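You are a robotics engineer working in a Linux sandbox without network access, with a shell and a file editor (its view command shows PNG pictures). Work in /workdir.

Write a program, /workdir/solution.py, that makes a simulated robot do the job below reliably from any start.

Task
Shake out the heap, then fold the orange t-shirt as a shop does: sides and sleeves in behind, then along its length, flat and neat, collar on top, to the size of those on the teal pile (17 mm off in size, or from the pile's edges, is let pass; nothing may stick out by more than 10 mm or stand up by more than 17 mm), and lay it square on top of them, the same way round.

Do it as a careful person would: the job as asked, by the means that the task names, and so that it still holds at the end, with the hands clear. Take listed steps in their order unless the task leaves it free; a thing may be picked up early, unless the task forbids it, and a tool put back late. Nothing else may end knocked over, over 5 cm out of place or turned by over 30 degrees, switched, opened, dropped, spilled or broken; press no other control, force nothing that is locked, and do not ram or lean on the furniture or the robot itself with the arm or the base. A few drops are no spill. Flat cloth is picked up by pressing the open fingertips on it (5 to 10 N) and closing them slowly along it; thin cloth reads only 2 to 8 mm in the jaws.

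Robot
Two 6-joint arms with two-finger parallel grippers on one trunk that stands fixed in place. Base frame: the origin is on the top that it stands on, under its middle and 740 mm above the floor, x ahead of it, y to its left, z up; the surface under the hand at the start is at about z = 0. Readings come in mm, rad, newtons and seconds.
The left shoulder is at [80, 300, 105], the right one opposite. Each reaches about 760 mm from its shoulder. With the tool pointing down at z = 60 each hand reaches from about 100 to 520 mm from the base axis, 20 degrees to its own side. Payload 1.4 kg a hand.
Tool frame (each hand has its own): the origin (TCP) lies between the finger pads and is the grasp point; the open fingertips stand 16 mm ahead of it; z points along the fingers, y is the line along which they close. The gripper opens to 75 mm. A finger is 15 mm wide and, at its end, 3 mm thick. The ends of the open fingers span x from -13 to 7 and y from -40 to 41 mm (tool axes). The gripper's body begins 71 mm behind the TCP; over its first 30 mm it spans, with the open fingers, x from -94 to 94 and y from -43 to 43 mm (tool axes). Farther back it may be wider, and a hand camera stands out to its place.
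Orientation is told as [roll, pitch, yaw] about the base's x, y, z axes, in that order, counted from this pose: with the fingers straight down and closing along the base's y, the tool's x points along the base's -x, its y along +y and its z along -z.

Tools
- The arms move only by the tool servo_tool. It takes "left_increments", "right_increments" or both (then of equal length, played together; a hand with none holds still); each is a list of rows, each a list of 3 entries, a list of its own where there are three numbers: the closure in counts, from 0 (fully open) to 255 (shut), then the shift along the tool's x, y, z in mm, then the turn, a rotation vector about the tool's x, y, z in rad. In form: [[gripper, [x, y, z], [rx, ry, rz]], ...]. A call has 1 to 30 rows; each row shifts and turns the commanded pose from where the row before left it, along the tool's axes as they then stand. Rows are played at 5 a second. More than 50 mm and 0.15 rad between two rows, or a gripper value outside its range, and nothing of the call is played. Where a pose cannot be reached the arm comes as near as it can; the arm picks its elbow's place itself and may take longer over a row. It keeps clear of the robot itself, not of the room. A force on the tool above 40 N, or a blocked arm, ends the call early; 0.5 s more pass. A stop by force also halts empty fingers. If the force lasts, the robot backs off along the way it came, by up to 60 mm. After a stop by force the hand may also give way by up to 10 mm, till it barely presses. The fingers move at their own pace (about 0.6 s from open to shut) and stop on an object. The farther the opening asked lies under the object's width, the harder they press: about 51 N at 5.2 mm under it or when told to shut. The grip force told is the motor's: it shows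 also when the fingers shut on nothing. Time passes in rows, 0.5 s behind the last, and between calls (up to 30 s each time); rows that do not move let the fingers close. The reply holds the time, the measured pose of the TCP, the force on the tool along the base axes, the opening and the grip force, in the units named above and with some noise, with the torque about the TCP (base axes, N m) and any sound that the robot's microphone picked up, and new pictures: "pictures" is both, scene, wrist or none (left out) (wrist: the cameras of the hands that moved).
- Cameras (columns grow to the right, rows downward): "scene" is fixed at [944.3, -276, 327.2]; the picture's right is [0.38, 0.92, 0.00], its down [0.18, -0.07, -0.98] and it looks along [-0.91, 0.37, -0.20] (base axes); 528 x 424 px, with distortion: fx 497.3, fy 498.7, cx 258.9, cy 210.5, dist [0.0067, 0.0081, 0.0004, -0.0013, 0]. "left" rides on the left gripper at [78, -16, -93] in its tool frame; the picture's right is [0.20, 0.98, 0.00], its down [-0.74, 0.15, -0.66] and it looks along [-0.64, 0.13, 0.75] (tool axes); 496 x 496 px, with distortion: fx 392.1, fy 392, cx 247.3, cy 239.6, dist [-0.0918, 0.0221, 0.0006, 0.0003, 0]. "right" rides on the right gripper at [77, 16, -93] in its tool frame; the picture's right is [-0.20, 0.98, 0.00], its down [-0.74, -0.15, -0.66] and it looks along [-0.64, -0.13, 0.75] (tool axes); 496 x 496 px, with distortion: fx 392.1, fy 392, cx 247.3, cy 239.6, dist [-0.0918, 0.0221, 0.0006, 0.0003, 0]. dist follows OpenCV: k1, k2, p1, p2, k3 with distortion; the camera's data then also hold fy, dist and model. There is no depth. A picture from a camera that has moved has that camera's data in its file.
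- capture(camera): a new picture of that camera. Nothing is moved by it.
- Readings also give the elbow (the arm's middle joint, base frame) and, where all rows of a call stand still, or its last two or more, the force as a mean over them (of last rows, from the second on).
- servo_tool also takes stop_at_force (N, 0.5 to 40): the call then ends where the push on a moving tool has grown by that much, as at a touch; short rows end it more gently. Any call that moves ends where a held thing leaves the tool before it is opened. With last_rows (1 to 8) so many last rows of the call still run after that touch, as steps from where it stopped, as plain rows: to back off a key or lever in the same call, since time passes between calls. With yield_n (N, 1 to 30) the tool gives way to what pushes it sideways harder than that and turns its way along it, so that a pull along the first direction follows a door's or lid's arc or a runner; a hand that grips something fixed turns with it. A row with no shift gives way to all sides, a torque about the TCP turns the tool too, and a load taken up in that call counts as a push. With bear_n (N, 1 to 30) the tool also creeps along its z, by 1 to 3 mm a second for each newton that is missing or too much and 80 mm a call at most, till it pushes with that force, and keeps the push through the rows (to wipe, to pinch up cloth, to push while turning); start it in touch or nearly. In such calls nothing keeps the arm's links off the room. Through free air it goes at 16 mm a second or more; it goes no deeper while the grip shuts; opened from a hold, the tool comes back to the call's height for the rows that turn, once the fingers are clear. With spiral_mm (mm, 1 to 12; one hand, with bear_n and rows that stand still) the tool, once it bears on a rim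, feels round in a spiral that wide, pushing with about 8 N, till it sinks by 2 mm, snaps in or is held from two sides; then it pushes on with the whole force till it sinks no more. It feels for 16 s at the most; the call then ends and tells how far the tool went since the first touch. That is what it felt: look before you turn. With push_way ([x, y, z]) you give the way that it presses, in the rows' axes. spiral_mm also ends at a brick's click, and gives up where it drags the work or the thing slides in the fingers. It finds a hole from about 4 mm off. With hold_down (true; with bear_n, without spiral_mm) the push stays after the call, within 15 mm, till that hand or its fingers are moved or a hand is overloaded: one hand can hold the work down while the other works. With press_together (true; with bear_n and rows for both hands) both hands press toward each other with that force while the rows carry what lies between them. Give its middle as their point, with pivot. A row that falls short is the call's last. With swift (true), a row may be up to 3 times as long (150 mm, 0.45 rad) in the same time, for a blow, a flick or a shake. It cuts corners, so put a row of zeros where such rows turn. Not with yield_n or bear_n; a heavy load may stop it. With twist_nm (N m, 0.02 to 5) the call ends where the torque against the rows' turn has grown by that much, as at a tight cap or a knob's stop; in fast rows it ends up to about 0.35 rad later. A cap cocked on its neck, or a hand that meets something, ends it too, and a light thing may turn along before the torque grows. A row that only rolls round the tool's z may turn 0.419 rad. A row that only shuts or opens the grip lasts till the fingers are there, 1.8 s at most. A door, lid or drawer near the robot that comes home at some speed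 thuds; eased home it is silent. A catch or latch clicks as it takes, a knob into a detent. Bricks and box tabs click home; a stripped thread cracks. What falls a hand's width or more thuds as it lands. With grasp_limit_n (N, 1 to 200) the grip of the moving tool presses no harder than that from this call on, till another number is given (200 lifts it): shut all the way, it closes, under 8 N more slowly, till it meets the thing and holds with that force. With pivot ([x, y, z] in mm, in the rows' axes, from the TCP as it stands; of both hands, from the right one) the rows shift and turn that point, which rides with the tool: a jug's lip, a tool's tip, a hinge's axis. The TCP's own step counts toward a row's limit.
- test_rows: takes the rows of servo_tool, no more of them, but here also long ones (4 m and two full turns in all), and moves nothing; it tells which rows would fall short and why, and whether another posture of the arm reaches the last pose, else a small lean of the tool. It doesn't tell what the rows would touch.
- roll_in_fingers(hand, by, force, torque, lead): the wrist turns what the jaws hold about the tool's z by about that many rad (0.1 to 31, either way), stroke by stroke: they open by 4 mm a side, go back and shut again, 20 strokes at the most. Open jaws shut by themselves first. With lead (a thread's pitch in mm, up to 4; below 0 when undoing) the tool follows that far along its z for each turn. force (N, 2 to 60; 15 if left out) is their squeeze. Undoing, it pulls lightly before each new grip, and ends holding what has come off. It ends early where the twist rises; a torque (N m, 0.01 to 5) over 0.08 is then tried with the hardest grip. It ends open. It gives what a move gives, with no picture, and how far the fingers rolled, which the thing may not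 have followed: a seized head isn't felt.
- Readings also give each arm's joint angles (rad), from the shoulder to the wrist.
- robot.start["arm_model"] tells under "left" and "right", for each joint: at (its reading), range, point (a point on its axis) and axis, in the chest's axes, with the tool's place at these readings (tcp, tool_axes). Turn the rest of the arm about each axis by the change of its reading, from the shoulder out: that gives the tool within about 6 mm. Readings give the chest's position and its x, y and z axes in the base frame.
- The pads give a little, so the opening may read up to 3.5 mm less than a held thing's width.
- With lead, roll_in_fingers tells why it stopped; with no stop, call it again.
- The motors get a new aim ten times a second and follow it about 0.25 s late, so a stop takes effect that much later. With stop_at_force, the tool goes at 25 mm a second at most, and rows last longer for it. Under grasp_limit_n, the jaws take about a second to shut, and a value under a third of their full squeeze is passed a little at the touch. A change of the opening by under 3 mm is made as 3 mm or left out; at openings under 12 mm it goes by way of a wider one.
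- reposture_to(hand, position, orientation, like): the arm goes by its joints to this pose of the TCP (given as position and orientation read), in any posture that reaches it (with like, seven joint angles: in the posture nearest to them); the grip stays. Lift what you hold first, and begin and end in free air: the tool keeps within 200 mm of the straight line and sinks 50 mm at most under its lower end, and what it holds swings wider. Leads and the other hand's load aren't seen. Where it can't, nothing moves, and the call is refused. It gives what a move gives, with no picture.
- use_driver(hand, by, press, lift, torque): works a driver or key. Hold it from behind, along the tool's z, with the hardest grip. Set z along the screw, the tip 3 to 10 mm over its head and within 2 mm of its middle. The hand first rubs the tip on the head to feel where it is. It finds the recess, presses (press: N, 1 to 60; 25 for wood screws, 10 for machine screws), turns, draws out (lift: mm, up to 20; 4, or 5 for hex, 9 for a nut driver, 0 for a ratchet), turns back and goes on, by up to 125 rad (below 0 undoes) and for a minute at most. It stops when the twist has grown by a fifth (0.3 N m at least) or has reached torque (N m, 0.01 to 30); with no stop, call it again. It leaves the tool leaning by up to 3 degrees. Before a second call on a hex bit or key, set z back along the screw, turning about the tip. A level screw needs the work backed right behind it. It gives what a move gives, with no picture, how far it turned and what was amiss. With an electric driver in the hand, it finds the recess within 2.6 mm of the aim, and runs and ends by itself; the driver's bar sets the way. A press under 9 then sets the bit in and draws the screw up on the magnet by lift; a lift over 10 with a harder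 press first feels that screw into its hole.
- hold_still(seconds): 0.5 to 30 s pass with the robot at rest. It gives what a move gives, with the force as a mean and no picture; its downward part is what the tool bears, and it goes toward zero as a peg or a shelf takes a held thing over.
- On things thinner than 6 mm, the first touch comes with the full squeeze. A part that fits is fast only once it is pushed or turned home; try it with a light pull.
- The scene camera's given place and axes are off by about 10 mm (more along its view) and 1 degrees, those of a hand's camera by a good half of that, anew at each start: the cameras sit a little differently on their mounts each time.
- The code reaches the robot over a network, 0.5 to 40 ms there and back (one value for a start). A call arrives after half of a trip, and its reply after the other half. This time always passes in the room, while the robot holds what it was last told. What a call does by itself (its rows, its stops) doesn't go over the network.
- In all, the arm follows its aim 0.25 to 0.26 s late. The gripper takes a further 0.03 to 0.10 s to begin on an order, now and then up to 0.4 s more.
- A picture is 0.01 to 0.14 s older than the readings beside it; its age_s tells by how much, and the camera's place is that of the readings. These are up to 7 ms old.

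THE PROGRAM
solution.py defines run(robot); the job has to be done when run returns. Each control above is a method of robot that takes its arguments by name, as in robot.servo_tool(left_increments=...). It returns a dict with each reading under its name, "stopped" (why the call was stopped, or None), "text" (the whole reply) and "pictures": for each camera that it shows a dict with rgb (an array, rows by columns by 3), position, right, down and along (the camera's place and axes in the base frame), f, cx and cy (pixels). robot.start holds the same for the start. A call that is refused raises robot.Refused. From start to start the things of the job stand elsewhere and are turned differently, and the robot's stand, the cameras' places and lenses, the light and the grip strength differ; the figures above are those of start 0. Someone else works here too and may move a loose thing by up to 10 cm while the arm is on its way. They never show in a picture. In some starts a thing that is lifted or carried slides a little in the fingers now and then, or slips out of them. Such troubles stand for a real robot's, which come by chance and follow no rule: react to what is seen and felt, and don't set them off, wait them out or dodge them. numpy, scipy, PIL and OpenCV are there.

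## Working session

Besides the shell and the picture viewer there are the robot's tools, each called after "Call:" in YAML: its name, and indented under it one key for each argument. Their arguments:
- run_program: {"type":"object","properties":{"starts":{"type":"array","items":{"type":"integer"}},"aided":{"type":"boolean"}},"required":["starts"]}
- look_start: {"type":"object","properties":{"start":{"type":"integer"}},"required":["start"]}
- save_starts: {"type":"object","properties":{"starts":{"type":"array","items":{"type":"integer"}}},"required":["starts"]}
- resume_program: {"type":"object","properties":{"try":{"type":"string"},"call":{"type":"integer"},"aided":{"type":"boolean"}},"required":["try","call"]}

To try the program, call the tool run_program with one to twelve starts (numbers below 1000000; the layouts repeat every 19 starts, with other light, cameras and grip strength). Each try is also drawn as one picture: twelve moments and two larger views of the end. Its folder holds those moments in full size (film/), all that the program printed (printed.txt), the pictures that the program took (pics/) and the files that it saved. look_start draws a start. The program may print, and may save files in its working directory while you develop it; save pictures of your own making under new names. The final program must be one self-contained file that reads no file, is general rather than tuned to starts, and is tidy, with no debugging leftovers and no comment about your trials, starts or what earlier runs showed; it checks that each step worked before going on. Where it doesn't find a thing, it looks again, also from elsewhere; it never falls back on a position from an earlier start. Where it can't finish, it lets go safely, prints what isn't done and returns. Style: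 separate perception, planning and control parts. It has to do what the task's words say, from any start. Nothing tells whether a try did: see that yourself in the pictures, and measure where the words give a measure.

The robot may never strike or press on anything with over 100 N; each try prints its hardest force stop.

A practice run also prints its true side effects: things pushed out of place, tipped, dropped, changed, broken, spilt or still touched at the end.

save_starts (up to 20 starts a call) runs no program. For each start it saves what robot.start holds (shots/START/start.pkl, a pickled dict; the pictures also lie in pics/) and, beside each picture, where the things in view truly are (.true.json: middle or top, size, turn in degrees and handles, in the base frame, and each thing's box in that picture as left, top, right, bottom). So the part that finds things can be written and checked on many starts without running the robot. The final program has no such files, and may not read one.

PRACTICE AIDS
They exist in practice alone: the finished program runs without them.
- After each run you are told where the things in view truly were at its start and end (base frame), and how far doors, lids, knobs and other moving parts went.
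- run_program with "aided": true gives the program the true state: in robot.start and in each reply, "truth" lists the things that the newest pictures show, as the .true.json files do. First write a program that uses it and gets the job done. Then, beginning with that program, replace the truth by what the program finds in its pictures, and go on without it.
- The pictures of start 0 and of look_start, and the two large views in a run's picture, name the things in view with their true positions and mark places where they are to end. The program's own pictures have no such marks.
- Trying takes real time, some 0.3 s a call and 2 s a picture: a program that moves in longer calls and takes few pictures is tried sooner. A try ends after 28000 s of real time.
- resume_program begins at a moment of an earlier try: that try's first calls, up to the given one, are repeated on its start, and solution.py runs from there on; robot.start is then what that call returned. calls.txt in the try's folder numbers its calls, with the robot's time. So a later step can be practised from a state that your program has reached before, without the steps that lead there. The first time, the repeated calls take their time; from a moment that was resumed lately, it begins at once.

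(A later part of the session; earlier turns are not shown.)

View /workdir/tmp.png

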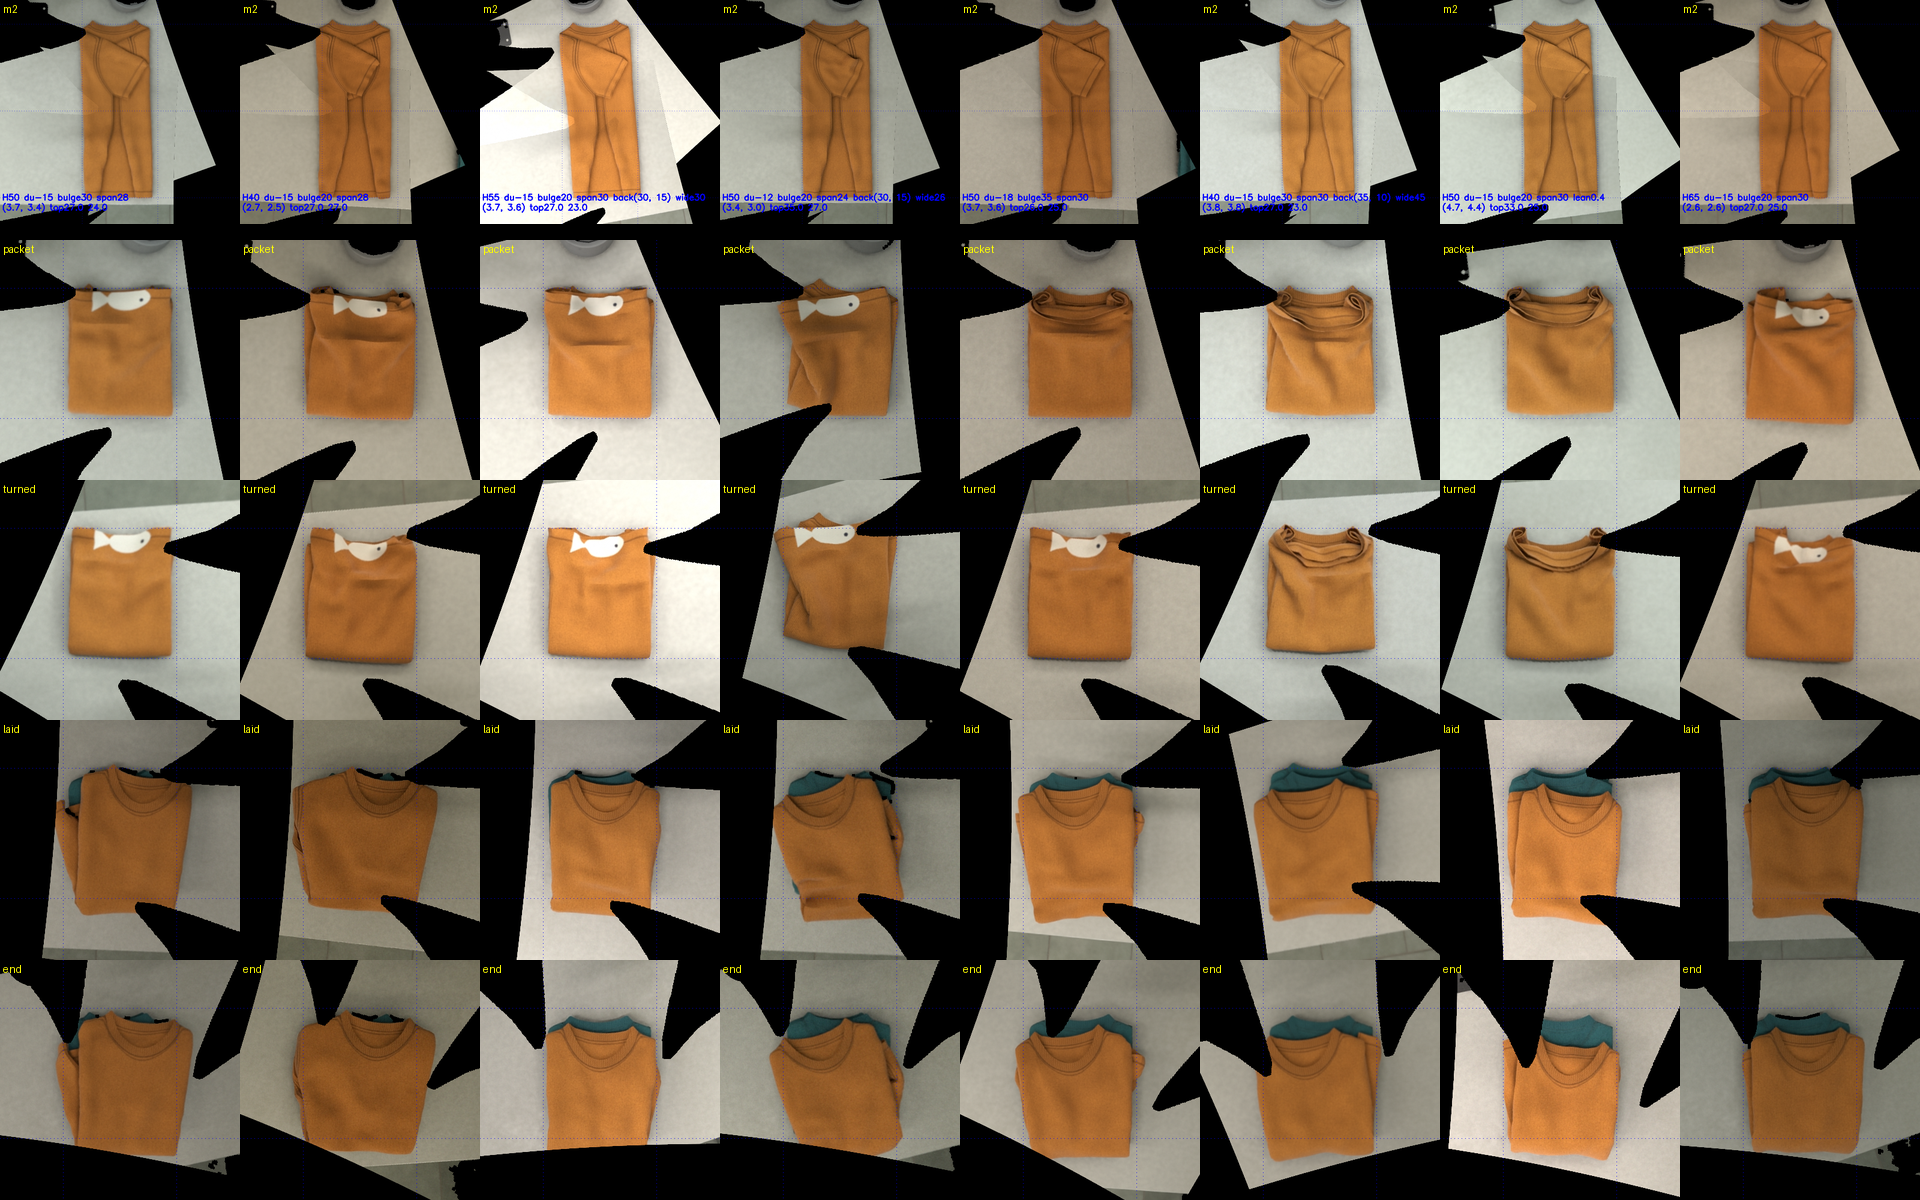

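```bash
cd /workdir && ls && ls runs | tail -20 && wc -l src/*.py dev/*.py && cat dev/mk.sh
```

```text
__pycache__
all_scene.png
cache
dev
pics
runs
shots
solution.py
src
start0
tmp.png
tmp1.png
019_start21
019_start24
019_start4
019_start5
020_start12
020_start13
020_start17
020_start2
020_start21
020_start24
020_start4
020_start5
021_start12
021_start13
021_start17
021_start2
021_start21
021_start24
021_start4
021_start5
   155 src/a_head.py
   193 src/b2_plan.py
   288 src/b_percept.py
   161 src/c_control.py
    40 src/d_survey.py
    63 src/x_dev.py
    79 dev/cal.py
    41 dev/cal2.py
    82 dev/cal3.py
    14 dev/cal4.py
    13 dev/crop.py
    16 dev/e1.py
    21 dev/e10.py
    53 dev/e11.py
    15 dev/e12.py
    21 dev/e13.py
     9 dev/e14.py
    40 dev/e15.py
    43 dev/e16.py
    18 dev/e2.py
     8 dev/e3.py
    26 dev/e4.py
    42 dev/e5.py
    14 dev/e6.py
    45 dev/e7.py
    27 dev/e8.py
     7 dev/e8r.py
    11 dev/g1.py
    44 dev/g2.py
    16 dev/g3.py
    21 dev/g4.py
    34 dev/kin.py
    19 dev/layouts.py
    60 dev/lib0.py
    12 dev/load.py
    12 dev/m1.py
    30 dev/p1.py
    24 dev/p2.py
    30 dev/p3.py
    63 dev/prim.py
    76 dev/prim2.py
    58 dev/prim3.py
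    28 dev/prim4.py
    19 dev/prim5.py
    80 dev/prim6.py
   109 dev/prim7.py
    13 dev/sheet.py
     9 dev/t1.py
    15 dev/tips.py
    13 dev/views.py
  2330 total
#!/bin/bash
cd /workdir; cat src/a_head.py src/b_percept.py src/b2_plan.py src/c_control.py src/d_survey.py src/x_dev.py "$@" > solution.py; python3 -m py_compile solution.py; date
```

```bash
cd /workdir && cat src/a_head.py src/b_percept.py
```

```text
"""Fold the orange t-shirt as a shop does and lay it on the teal pile."""
import itertools
from dataclasses import dataclass

import cv2
import numpy as np
from scipy.spatial.transform import Rotation

HANDS = ("left", "right")
UP = np.array([0.0, 0.0, 1.0])
TOOL_DOWN = np.diag([-1.0, 1.0, -1.0])
TIP = np.array([0.0, 0.0, 16.0])        # the point between the fingertips, tool axes
FULL_OPEN = 75.0


class Trouble(Exception):
    """A step that could not be done."""


# ---------------------------------------------------------------- geometry

def cross(a, b):
    return np.stack([a[..., 1] * b[..., 2] - a[..., 2] * b[..., 1],
                     a[..., 2] * b[..., 0] - a[..., 0] * b[..., 2],
                     a[..., 0] * b[..., 1] - a[..., 1] * b[..., 0]], -1)


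def turn(vector):
    """Rotation matrix of a rotation vector."""
    return cv2.Rodrigues(np.asarray(vector, float))[0]


def turn_between(first, second):
    """Rotation vector, in the outer frame, that takes one orientation to another."""
    return Rotation.from_matrix(second @ first.T).as_rotvec()


def unit(vector):
    return np.asarray(vector, float) / np.linalg.norm(vector)


def heading(angle):
    return np.array([np.cos(angle), np.sin(angle)])


def bearing(vector):
    return float(np.arctan2(vector[1], vector[0]))


def wrap(angle):
    return (angle + np.pi) % (2 * np.pi) - np.pi


def lifted(point, z):
    return np.array([point[0], point[1], z], float)


@dataclass
class Frame:
    """A frame on the table. For a shirt, u runs from the collar to the hem and v across."""
    origin: np.ndarray
    angle: float

    @property
    def axes(self):
        return np.array([heading(self.angle), heading(self.angle + np.pi / 2)])

    def world(self, uv):
        return np.asarray(uv, float) @ self.axes + self.origin

    def local(self, xy):
        return (np.asarray(xy, float)[..., :2] - self.origin) @ self.axes.T


def nearest_edge(points, polygon):
    """For each point: distance outside the nearest edge's line, its normal, and the plain distance."""
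    along = np.roll(polygon, -1, 0) - polygon
    offset = points[:, None] - polygon
    share = np.clip((offset * along).sum(2) / (along * along).sum(1), 0, 1)
    offset = offset - share[..., None] * along
    distance = np.linalg.norm(offset, axis=2)
    row, edge = np.arange(len(points)), distance.argmin(1)
    normal = np.c_[along[edge, 1], -along[edge, 0]]
    normal /= np.linalg.norm(normal, axis=1)[:, None]
    return (offset[row, edge] * normal).sum(1), normal, distance[row, edge]


class Arm:
    """Kinematics of one arm, as its motors read it and as it truly stands.

    The errors are: joint offsets (6), the camera's shift and turn on its mount (6),
    the foot's shift (3) and tilt (2), and the gains of the first four joints (4).
    """
    JOINTS = [0, 1, 3, 4, 5, 6]
    SPREAD = np.r_[0.015, 0.015, 0.02, 0.05, 0.04, 0.06, 4, 4, 7, [0.012] * 3, [25] * 3, [0.005] * 2, [0.005] * 4]
    FLEX = np.array([0, 0.0010, 0.0025, 0.0035, 0.005, 0.007])     # rad for each N m of weight
    MASSES = np.array([1.2, 1.0, 1.3])
    STIFFNESS = np.array([80.0, 80, 80, 10, 10, 10])               # N m for each rad

    def __init__(self, model, chest):
        self.home = np.array(model["at"])[self.JOINTS]
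        self.limits = np.array(model["range"])[self.JOINTS]
        self.limits[1, 0] = -0.7            # the elbow stays off what is behind the robot
        self.points = np.array(model["point"])[self.JOINTS] + chest
        self.axes = np.array([unit(model["axis"][j]) for j in self.JOINTS])
        self.tcp = np.array(model["tcp"]) + chest
        self.tool = Rotation.from_matrix(np.array(model["tool_axes"]).T).as_matrix()
        self.foot = self.points[0, :2]
        self.errors = np.zeros(len(self.SPREAD))

    def chain(self, q):
        """TCP, tool axes, joint points and joint axes by the motors' readings."""
        rotation, shift, points, axes = np.eye(3), np.zeros(3), [], []
        for point, axis, angle in zip(self.points, self.axes, q - self.home):
            points.append(rotation @ point + shift)
            axes.append(rotation @ axis)
            rotation = rotation @ turn(axis * angle)
            shift = points[-1] - rotation @ point
        return rotation @ self.tcp + shift, rotation @ self.tool, np.array(points), np.array(axes)

    def posture(self, q, chain=None):
        """All that the errors' effect depends on at these readings."""
        tcp, _, points, axes = chain or self.chain(q)
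        centres = np.array([points[1] + points[2], points[2] + points[3], points[4] + tcp]) / 2
        borne = np.arange(6)[:, None] <= np.array([1, 2, 5])
        lever = (cross(centres - points[:, None], -0.0098 * UP) * axes[:, None]).sum(2)
        return q, points, axes, (lever * borne) @ self.MASSES

    def correction(self, posture, errors=None):
        """Rotation and shift that take the hand from where it is read to where it is."""
        errors = self.errors if errors is None else errors
        q, points, axes, torque = posture
        slip = errors[:6] + self.FLEX * torque + np.r_[errors[17:21], 0, 0] * (q - self.home)
        rotation = turn([errors[15], errors[16], 0])
        shift = points[0] - rotation @ points[0] + errors[12:15]
        for point, axis, angle in zip(points, axes, slip):
            fixed = rotation @ point + shift
            rotation = rotation @ turn(axis * angle)
            shift = fixed - rotation @ point
        return rotation, shift

    def true_pose(self, q):
        """Where the fingertips are, and the tool's axes."""
        tcp, tool, _, _ = chain = self.chain(q)
        rotation, shift = self.correction(self.posture(q, chain))
        return rotation @ (tcp + tool @ TIP) + shift, rotation @ tool

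    def pressing(self, q, newtons):
        """Readings to ask for so that the soft joints, held at q, push the fingertips down with this force."""
        tcp, tool, points, axes = self.chain(q)
        return q + cross(axes, tcp + tool @ TIP - points) @ (-newtons * UP) / 1000 / self.STIFFNESS

    def seed(self, tip, roll):
        """Readings from which the solver finds the usual posture for this place."""
        return np.array([bearing(tip[:2] - self.foot) * self.axes[0, 2], 0.3, 1.7, 0.9, 1.57, np.clip(roll, -3, 3)])
# ---------------------------------------------------------------- perception

# Half of the garment's pattern in its own frame, from the hem's corner to the back of the neck.
PATTERN = np.array([[434.5, 166.5], [168, 166.5], [186, 204], [97, 261], [84, 252],
                    [33, 162], [-5, 67.5], [-16.5, 54.5], [-5.5, 33]])
OUTLINE = np.vstack([PATTERN, [[0, 0]], PATTERN[::-1] * [1, -1]])
CLOTH_Z = 3.0
SEEN_TIPS = np.array([[3.5, -40.5, 18.0], [3.5, 40.5, 18.0]])    # the open tips' corners, tool axes
HIDDEN, TABLE, ORANGE, TEAL = range(4)


def grown(mask, pixels):
    return cv2.dilate(mask.astype(np.uint8), np.ones((2 * pixels + 1,) * 2, np.uint8)) > 0


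def cleaned(mask, pixels):
    return cv2.morphologyEx(mask.astype(np.uint8), cv2.MORPH_OPEN, np.ones((pixels, pixels), np.uint8)) > 0


def classify(rgb):
    """Label each pixel by its colour; the robot's dark parts hide what lies behind them."""
    image = cv2.GaussianBlur(rgb.astype(np.float32), (0, 0), 0.8)
    red, green, blue = np.moveaxis(image, 2, 0)
    total = image.sum(2) + 15
    orange = cleaned(((red - blue) / total > 0.24) & (red > 55), 3)
    teal = cleaned((np.minimum(green, blue + 6) - red) / total > 0.12, 3)
    dark = cleaned((image.max(2) < 75) & ~orange & ~teal, 5)
    labels = np.full(red.shape, TABLE, np.uint8)
    labels[dark] = HIDDEN
    labels[teal] = TEAL
    labels[orange] = ORANGE
    return labels


class View:
    """One picture, and the way between its pixels and the room."""

    def __init__(self, picture, arm=None, q=None):
        self.rgb, self.arm = picture["rgb"], arm
        self.lens = np.array([[picture["f"], 0, picture["cx"]], [0, picture["fy"], picture["cy"]], [0, 0, 1]])
        self.distortion = np.array(picture["dist"], float)
        axes = np.c_[picture["right"], picture["down"], picture["along"]]
        self.given = np.array(picture["position"], float), Rotation.from_matrix(axes).as_matrix()
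        self.posture = arm.posture(q) if arm else None
        self.labels = classify(self.rgb)

    def on_mount(self, errors):
        place, axes = self.given
        return place + axes @ errors[6:9], axes @ turn(errors[9:12])

    def camera(self, errors=None):
        """The camera's place and axes, with the arm's errors taken out."""
        if self.arm is None:
            return self.given
        errors = self.arm.errors if errors is None else errors
        rotation, shift = self.arm.correction(self.posture, errors)
        place, axes = self.on_mount(errors)
        return rotation @ place + shift, rotation @ axes

    def rays(self, pixels):
        flat = cv2.undistortPoints(np.float64(pixels).reshape(-1, 1, 2), self.lens, self.distortion)
        return np.c_[flat.reshape(-1, 2), np.ones(len(pixels))]

    def ground(self, pixels, z):
        place, axes = self.camera()
        rays = self.rays(pixels) @ axes.T
        return place[:2] + rays[:, :2] * (z - place[2]) / np.minimum(rays[:, 2:], -0.02)

    def pixels(self, points):
        """Where points of the room show; those out of the lens's field fall far outside."""
        place, axes = self.camera()
        local = (points - place) @ axes
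        flat = local[..., :2] / np.maximum(local[..., 2:], 1.0)
        square = np.minimum((flat * flat).sum(-1, keepdims=True), 1.5)
        flat = flat * (1 + self.distortion[0] * square + self.distortion[1] * square * square)
        flat[local[..., 2] < 1] = -9
        return np.float32(np.clip(flat, -9, 9) * self.lens[[0, 1], [0, 1]] + self.lens[:2, 2])

    def sample(self, image, points, smooth=False):
        return cv2.remap(image, self.pixels(points), None, cv2.INTER_LINEAR if smooth else cv2.INTER_NEAREST)

    def hide_links(self, joints, radius=60.0):
        """Blank what a chain of links may cover, but for cloth that plainly shows there."""
        place, axes = self.camera()
        points = np.vstack([np.linspace(a, b, 12) for a, b in zip(joints, joints[1:])])
        cover = np.zeros_like(self.labels)
        for pixel, depth in zip(self.pixels(points), (points - place) @ axes[:, 2]):
            if depth > 40:
                cv2.circle(cover, (int(pixel[0]), int(pixel[1])), int(self.lens[0, 0] * radius / depth), 1, -1)
        self.labels[(cover > 0) & (self.labels == TABLE)] = HIDDEN

    def outline(self, label, step=4, beside=(TABLE,)):
        """Pixels on the edge of a thing, where only the given things lie beside it."""
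        unsure = grown(~np.isin(self.labels, (label, *beside)), 6)
        unsure[:3] = unsure[-3:] = unsure[:, :3] = unsure[:, -3:] = True
        contours, _ = cv2.findContours(np.uint8(self.labels == label), cv2.RETR_EXTERNAL, cv2.CHAIN_APPROX_NONE)
        pixels = np.vstack([np.zeros((0, 2), int)] + [c[::step, 0] for c in contours if cv2.contourArea(c) > 600])
        return pixels[~unsure[pixels[:, 1], pixels[:, 0]]]


def find_fingers(views):
    """The open gripper's mask in a hand's pictures: it is dark in all of them. Also its two tips."""
    bright = np.percentile([cv2.GaussianBlur(v.rgb, (0, 0), 1).max(2) for v in views], 85, axis=0)
    count, parts, stats, _ = cv2.connectedComponentsWithStats(np.uint8(bright < 0.6 * np.median(bright[:130])))
    low = stats[:, cv2.CC_STAT_TOP] + stats[:, cv2.CC_STAT_HEIGHT] > 0.85 * len(bright)
    mask = np.isin(parts, [k for k in range(1, count) if low[k] and stats[k, cv2.CC_STAT_AREA] > 3000])
    tips = []
    for first, last in ((60, 250), (280, 440)):
        rows, columns = np.nonzero(mask[:, first:last])
        if len(rows) == 0:
            return mask, None
        tips.append([first + columns[rows <= rows.min() + 3].mean(), rows.min()])
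    return mask, np.array(tips)


class TopView:
    """The table seen from above, put together from several views for a plane at height z."""

    def __init__(self, views, frame, u_range, v_range, z, cell=2.0):
        self.frame, self.cell = frame, cell
        self.u, self.v = np.arange(*u_range, cell), np.arange(*v_range, cell)
        self.uv = np.stack(np.meshgrid(self.u, self.v, indexing="ij"), -1)
        points = np.dstack([frame.world(self.uv), np.full(self.uv.shape[:2], z)])
        votes = np.zeros((4, *self.uv.shape[:2]))
        colour = np.zeros(points.shape)
        for view in views:
            labels = view.sample(view.labels, points)
            ray = points - view.camera()[0]
            weight = (labels != HIDDEN) * (ray[..., 2] ** 2 / (ray * ray).sum(2)) ** 8
            colour += weight[..., None] * view.sample(view.rgb, points, smooth=True)
            for label in (TABLE, ORANGE, TEAL):
                votes[label] += weight * (labels == label)
        self.labels = votes.argmax(0)
        self.rgb = np.uint8(colour / np.maximum(votes.sum(0), 1e-30)[..., None])

    def blob(self, label):
        """Mask of the largest patch of a thing, its holes filled."""
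        contours, _ = cv2.findContours(np.uint8(cleaned(self.labels == label, 3)),
                                       cv2.RETR_EXTERNAL, cv2.CHAIN_APPROX_NONE)
        mask = np.zeros(self.labels.shape, np.uint8)
        if contours:
            cv2.drawContours(mask, [max(contours, key=cv2.contourArea)], -1, 1, -1)
        return mask > 0


def whole_table(views, z):
    return TopView(views, Frame(np.zeros(2), 0.0), (-50, 900), (-850, 850), z, cell=5.0)


def match_pattern(top):
    """The frame in which the flat shirt's pattern best covers the orange, and the share that agrees."""
    blob = top.blob(ORANGE)
    if blob.sum() * top.cell ** 2 < 20000:
        return None, 0.0
    score = np.float32(blob) - np.float32((top.labels != HIDDEN) & ~blob)
    half = int(330 / top.cell)
    score = np.pad(score, half)
    middle, best = np.array([210.0, 0.0]), (-np.inf, None)
    for angle in np.radians(np.arange(-180, 180, 4)):
        shape = np.zeros((2 * half + 1,) * 2, np.float32)
        corners = Frame(np.zeros(2), angle).world(OUTLINE - middle) / top.cell + half
        cv2.fillPoly(shape, [np.int32(np.round(corners[:, ::-1]))], 1.0)
        _, value, _, (column, row) = cv2.minMaxLoc(cv2.matchTemplate(score, shape, cv2.TM_CCORR))
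        if value > best[0]:
            centre = top.frame.world(top.uv[row, column])
            best = value, Frame(centre - middle[0] * heading(angle), angle)
    return best[1], best[0] / blob.sum()


def slopes(function, values, indices=None):
    """Jacobian by small steps."""
    base = function(values)
    result = np.zeros((len(base), len(values)))
    for k in range(len(values)) if indices is None else indices:
        result[:, k] = (function(values + 1e-5 * (np.arange(len(values)) == k)) - base) / 1e-5
    return base, result


def calibrate(arms, views, tips, shirt):
    """Fit both arms' errors and the shirt's frame so that all views show the flat shirt's pattern.

    The fingertips in the pictures tie each camera to its hand, and the hands are true at their
    start pose. Returns the shirt's frame and the median misfit in mm.
    """
    size = len(Arm.SPREAD)
    spread = np.r_[Arm.SPREAD, Arm.SPREAD, 100, 100, 1]
    state = np.r_[arms["left"].errors, arms["right"].errors, shirt.origin, shirt.angle]
    span = {hand: slice(k * size, (k + 1) * size) for k, hand in enumerate(HANDS)}
    edges = [(hand, view, view.outline(ORANGE)) for hand in HANDS for view in views if view.arm is arms[hand]]
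    edges = [(hand, view, view.rays(pixels)) for hand, view, pixels in edges if len(pixels) > 10]
    misfit = [np.array([np.inf])]
    for round_ in range(14 if edges else 0):
        normal, gradient = np.diag(spread ** -2.0), np.r_[state[:-3], 0, 0, 0] / spread ** 2
        shirt, misfit = Frame(state[-3:-1], state[-1]), []

        def add(hand, residual, by_errors, weight=1.0, by_shirt=0.0):
            jacobian = np.zeros((len(residual), len(state)))
            jacobian[:, span[hand]], jacobian[:, -3:] = by_errors, by_shirt
            normal[:] += (jacobian.T * weight) @ jacobian
            gradient[:] += jacobian.T @ (weight * residual)

        for hand, view, rays in edges:
            place, axes = view.camera(state[span[hand]])

            def twist(errors):
                moved, turned = view.camera(errors)
                return np.r_[(turned @ axes.T)[[2, 0, 1], [1, 2, 0]], moved]

            rays = rays @ axes.T
            depth = (CLOTH_Z - place[2]) / np.minimum(rays[:, 2], -0.05)
            reach = rays * depth[:, None]
            uv = shirt.local(reach + place)
            residual, outward, distance = nearest_edge(uv, OUTLINE)
            across = outward @ shirt.axes
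            pull = np.c_[across, -(across * rays[:, :2]).sum(1) / np.minimum(rays[:, 2], -0.05)]
            noise = np.hypot(0.7, depth / view.lens[0, 0] * np.linalg.norm(pull, axis=1))
            weight = min(1, 25 / len(rays)) / (noise ** 2 + (distance / max(1.5, 20 * 0.6 ** round_)) ** 2)
            add(hand, residual, np.c_[cross(reach, pull), pull] @ slopes(twist, state[span[hand]])[1], weight,
                np.c_[-across, outward[:, 0] * uv[:, 1] - outward[:, 1] * uv[:, 0]])
            misfit.append(distance)
        for hand, arm in arms.items():
            view = next(v for v in views if v.arm is arm)
            tcp, tool, _, _ = arm.chain(view.posture[0])

            def tip_misfit(errors):
                place, axes = view.on_mount(errors)
                local = (SEEN_TIPS @ tool.T + tcp - place) @ axes
                return (local / local[:, 2:] - view.rays(tips[hand]))[:, :2].ravel() * view.lens[0, 0] / 2

            def start_misfit(errors):
                rotation, shift = arm.correction(arm.posture(arm.home), errors)
                return (rotation @ arm.tcp + shift - arm.tcp) / 2

            add(hand, *slopes(start_misfit, state[span[hand]]))
            if tips[hand] is not None:
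                add(hand, *slopes(tip_misfit, state[span[hand]], range(6, 12)))
        state = state - np.linalg.solve(normal, gradient)
    for hand in HANDS:
        arms[hand].errors = state[span[hand]]
    return Frame(state[-3:-1], state[-1]), float(np.median(np.concatenate(misfit)))



def find_part(views, frame, anchor, radius, search, swing, z=CLOTH_Z, cell=2.0):
    """The frame in which the pattern round the anchor fits what shows near there, and the share that agrees."""
    around = Frame(frame.world(anchor), frame.angle)
    half, wide = int(radius / cell), int(search / cell)
    span = (-(half + wide) * cell, (half + wide + 0.5) * cell)
    top = TopView(views, around, span, span, z, cell)
    seen = np.float32(top.labels == ORANGE) - np.float32(np.isin(top.labels, (TABLE, TEAL)))
    offsets = top.uv[wide:-wide, wide:-wide]
    away = np.linalg.norm(top.uv[half:-half, half:-half], axis=2) / search
    best = -np.inf, frame, 0.0
    for angle in np.linspace(-swing, swing, 2 * int(swing / 0.04) + 1):
        corners = Frame(np.zeros(2), angle).world(OUTLINE - anchor) / cell + half
        inside = np.zeros(offsets.shape[:2], np.uint8)
        cv2.fillPoly(inside, [np.int32(np.round(corners[:, ::-1] * 16))], 1, shift=4)
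        depth = cell * (cv2.distanceTransform(inside, cv2.DIST_L2, 3) + cv2.distanceTransform(1 - inside, cv2.DIST_L2, 3))
        shape = np.float32((2.0 * inside - 1) * np.exp(-depth / 12) * (np.linalg.norm(offsets, axis=2) < radius))
        agree = cv2.matchTemplate(seen, shape, cv2.TM_CCORR)
        known = cv2.matchTemplate(np.abs(seen), np.abs(shape), cv2.TM_CCORR)
        score = (agree / np.abs(shape).sum() - 4 * (known - agree) / np.abs(shape).sum()
                 - 0.04 * away ** 2 - 0.02 * (angle / swing) ** 2)
        row, column = np.unravel_index(score.argmax(), score.shape)
        if score[row, column] > best[0]:
            turned = Frame(np.zeros(2), frame.angle + angle)
            place = around.world(top.uv[row + half, column + half]) - turned.world(anchor)
            best = score[row, column], Frame(place, turned.angle), agree[row, column] / np.abs(shape).sum()
    return best[1:]


def edge_points(views, z, label=ORANGE):
    """Where a thing's outline lies in the room, if it is at height z."""
    outlines = [(view, view.outline(label, 3)) for view in views]
    return np.vstack([np.zeros((0, 2))] + [view.ground(pixels, z) for view, pixels in outlines if len(pixels)])


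def refit(views, frame, keep):
    """Follow the shirt by that part of its pattern for whose points keep holds."""
    points = edge_points(views, CLOTH_Z)
    for scale in (20, 12, 8, 5, 3, 2, 2):
        uv = frame.local(points)
        residual, outward, distance = nearest_edge(uv, OUTLINE)
        weight = keep(uv) / (1 + (distance / scale) ** 2) ** 2
        slope = np.c_[outward, outward[:, 1] * uv[:, 0] - outward[:, 0] * uv[:, 1]]
        step = np.linalg.solve((slope.T * weight) @ slope + np.diag([1, 1, 1e4]), slope.T @ (weight * residual))
        frame = Frame(frame.world(step[:2]), frame.angle + step[2])
    return frame
```

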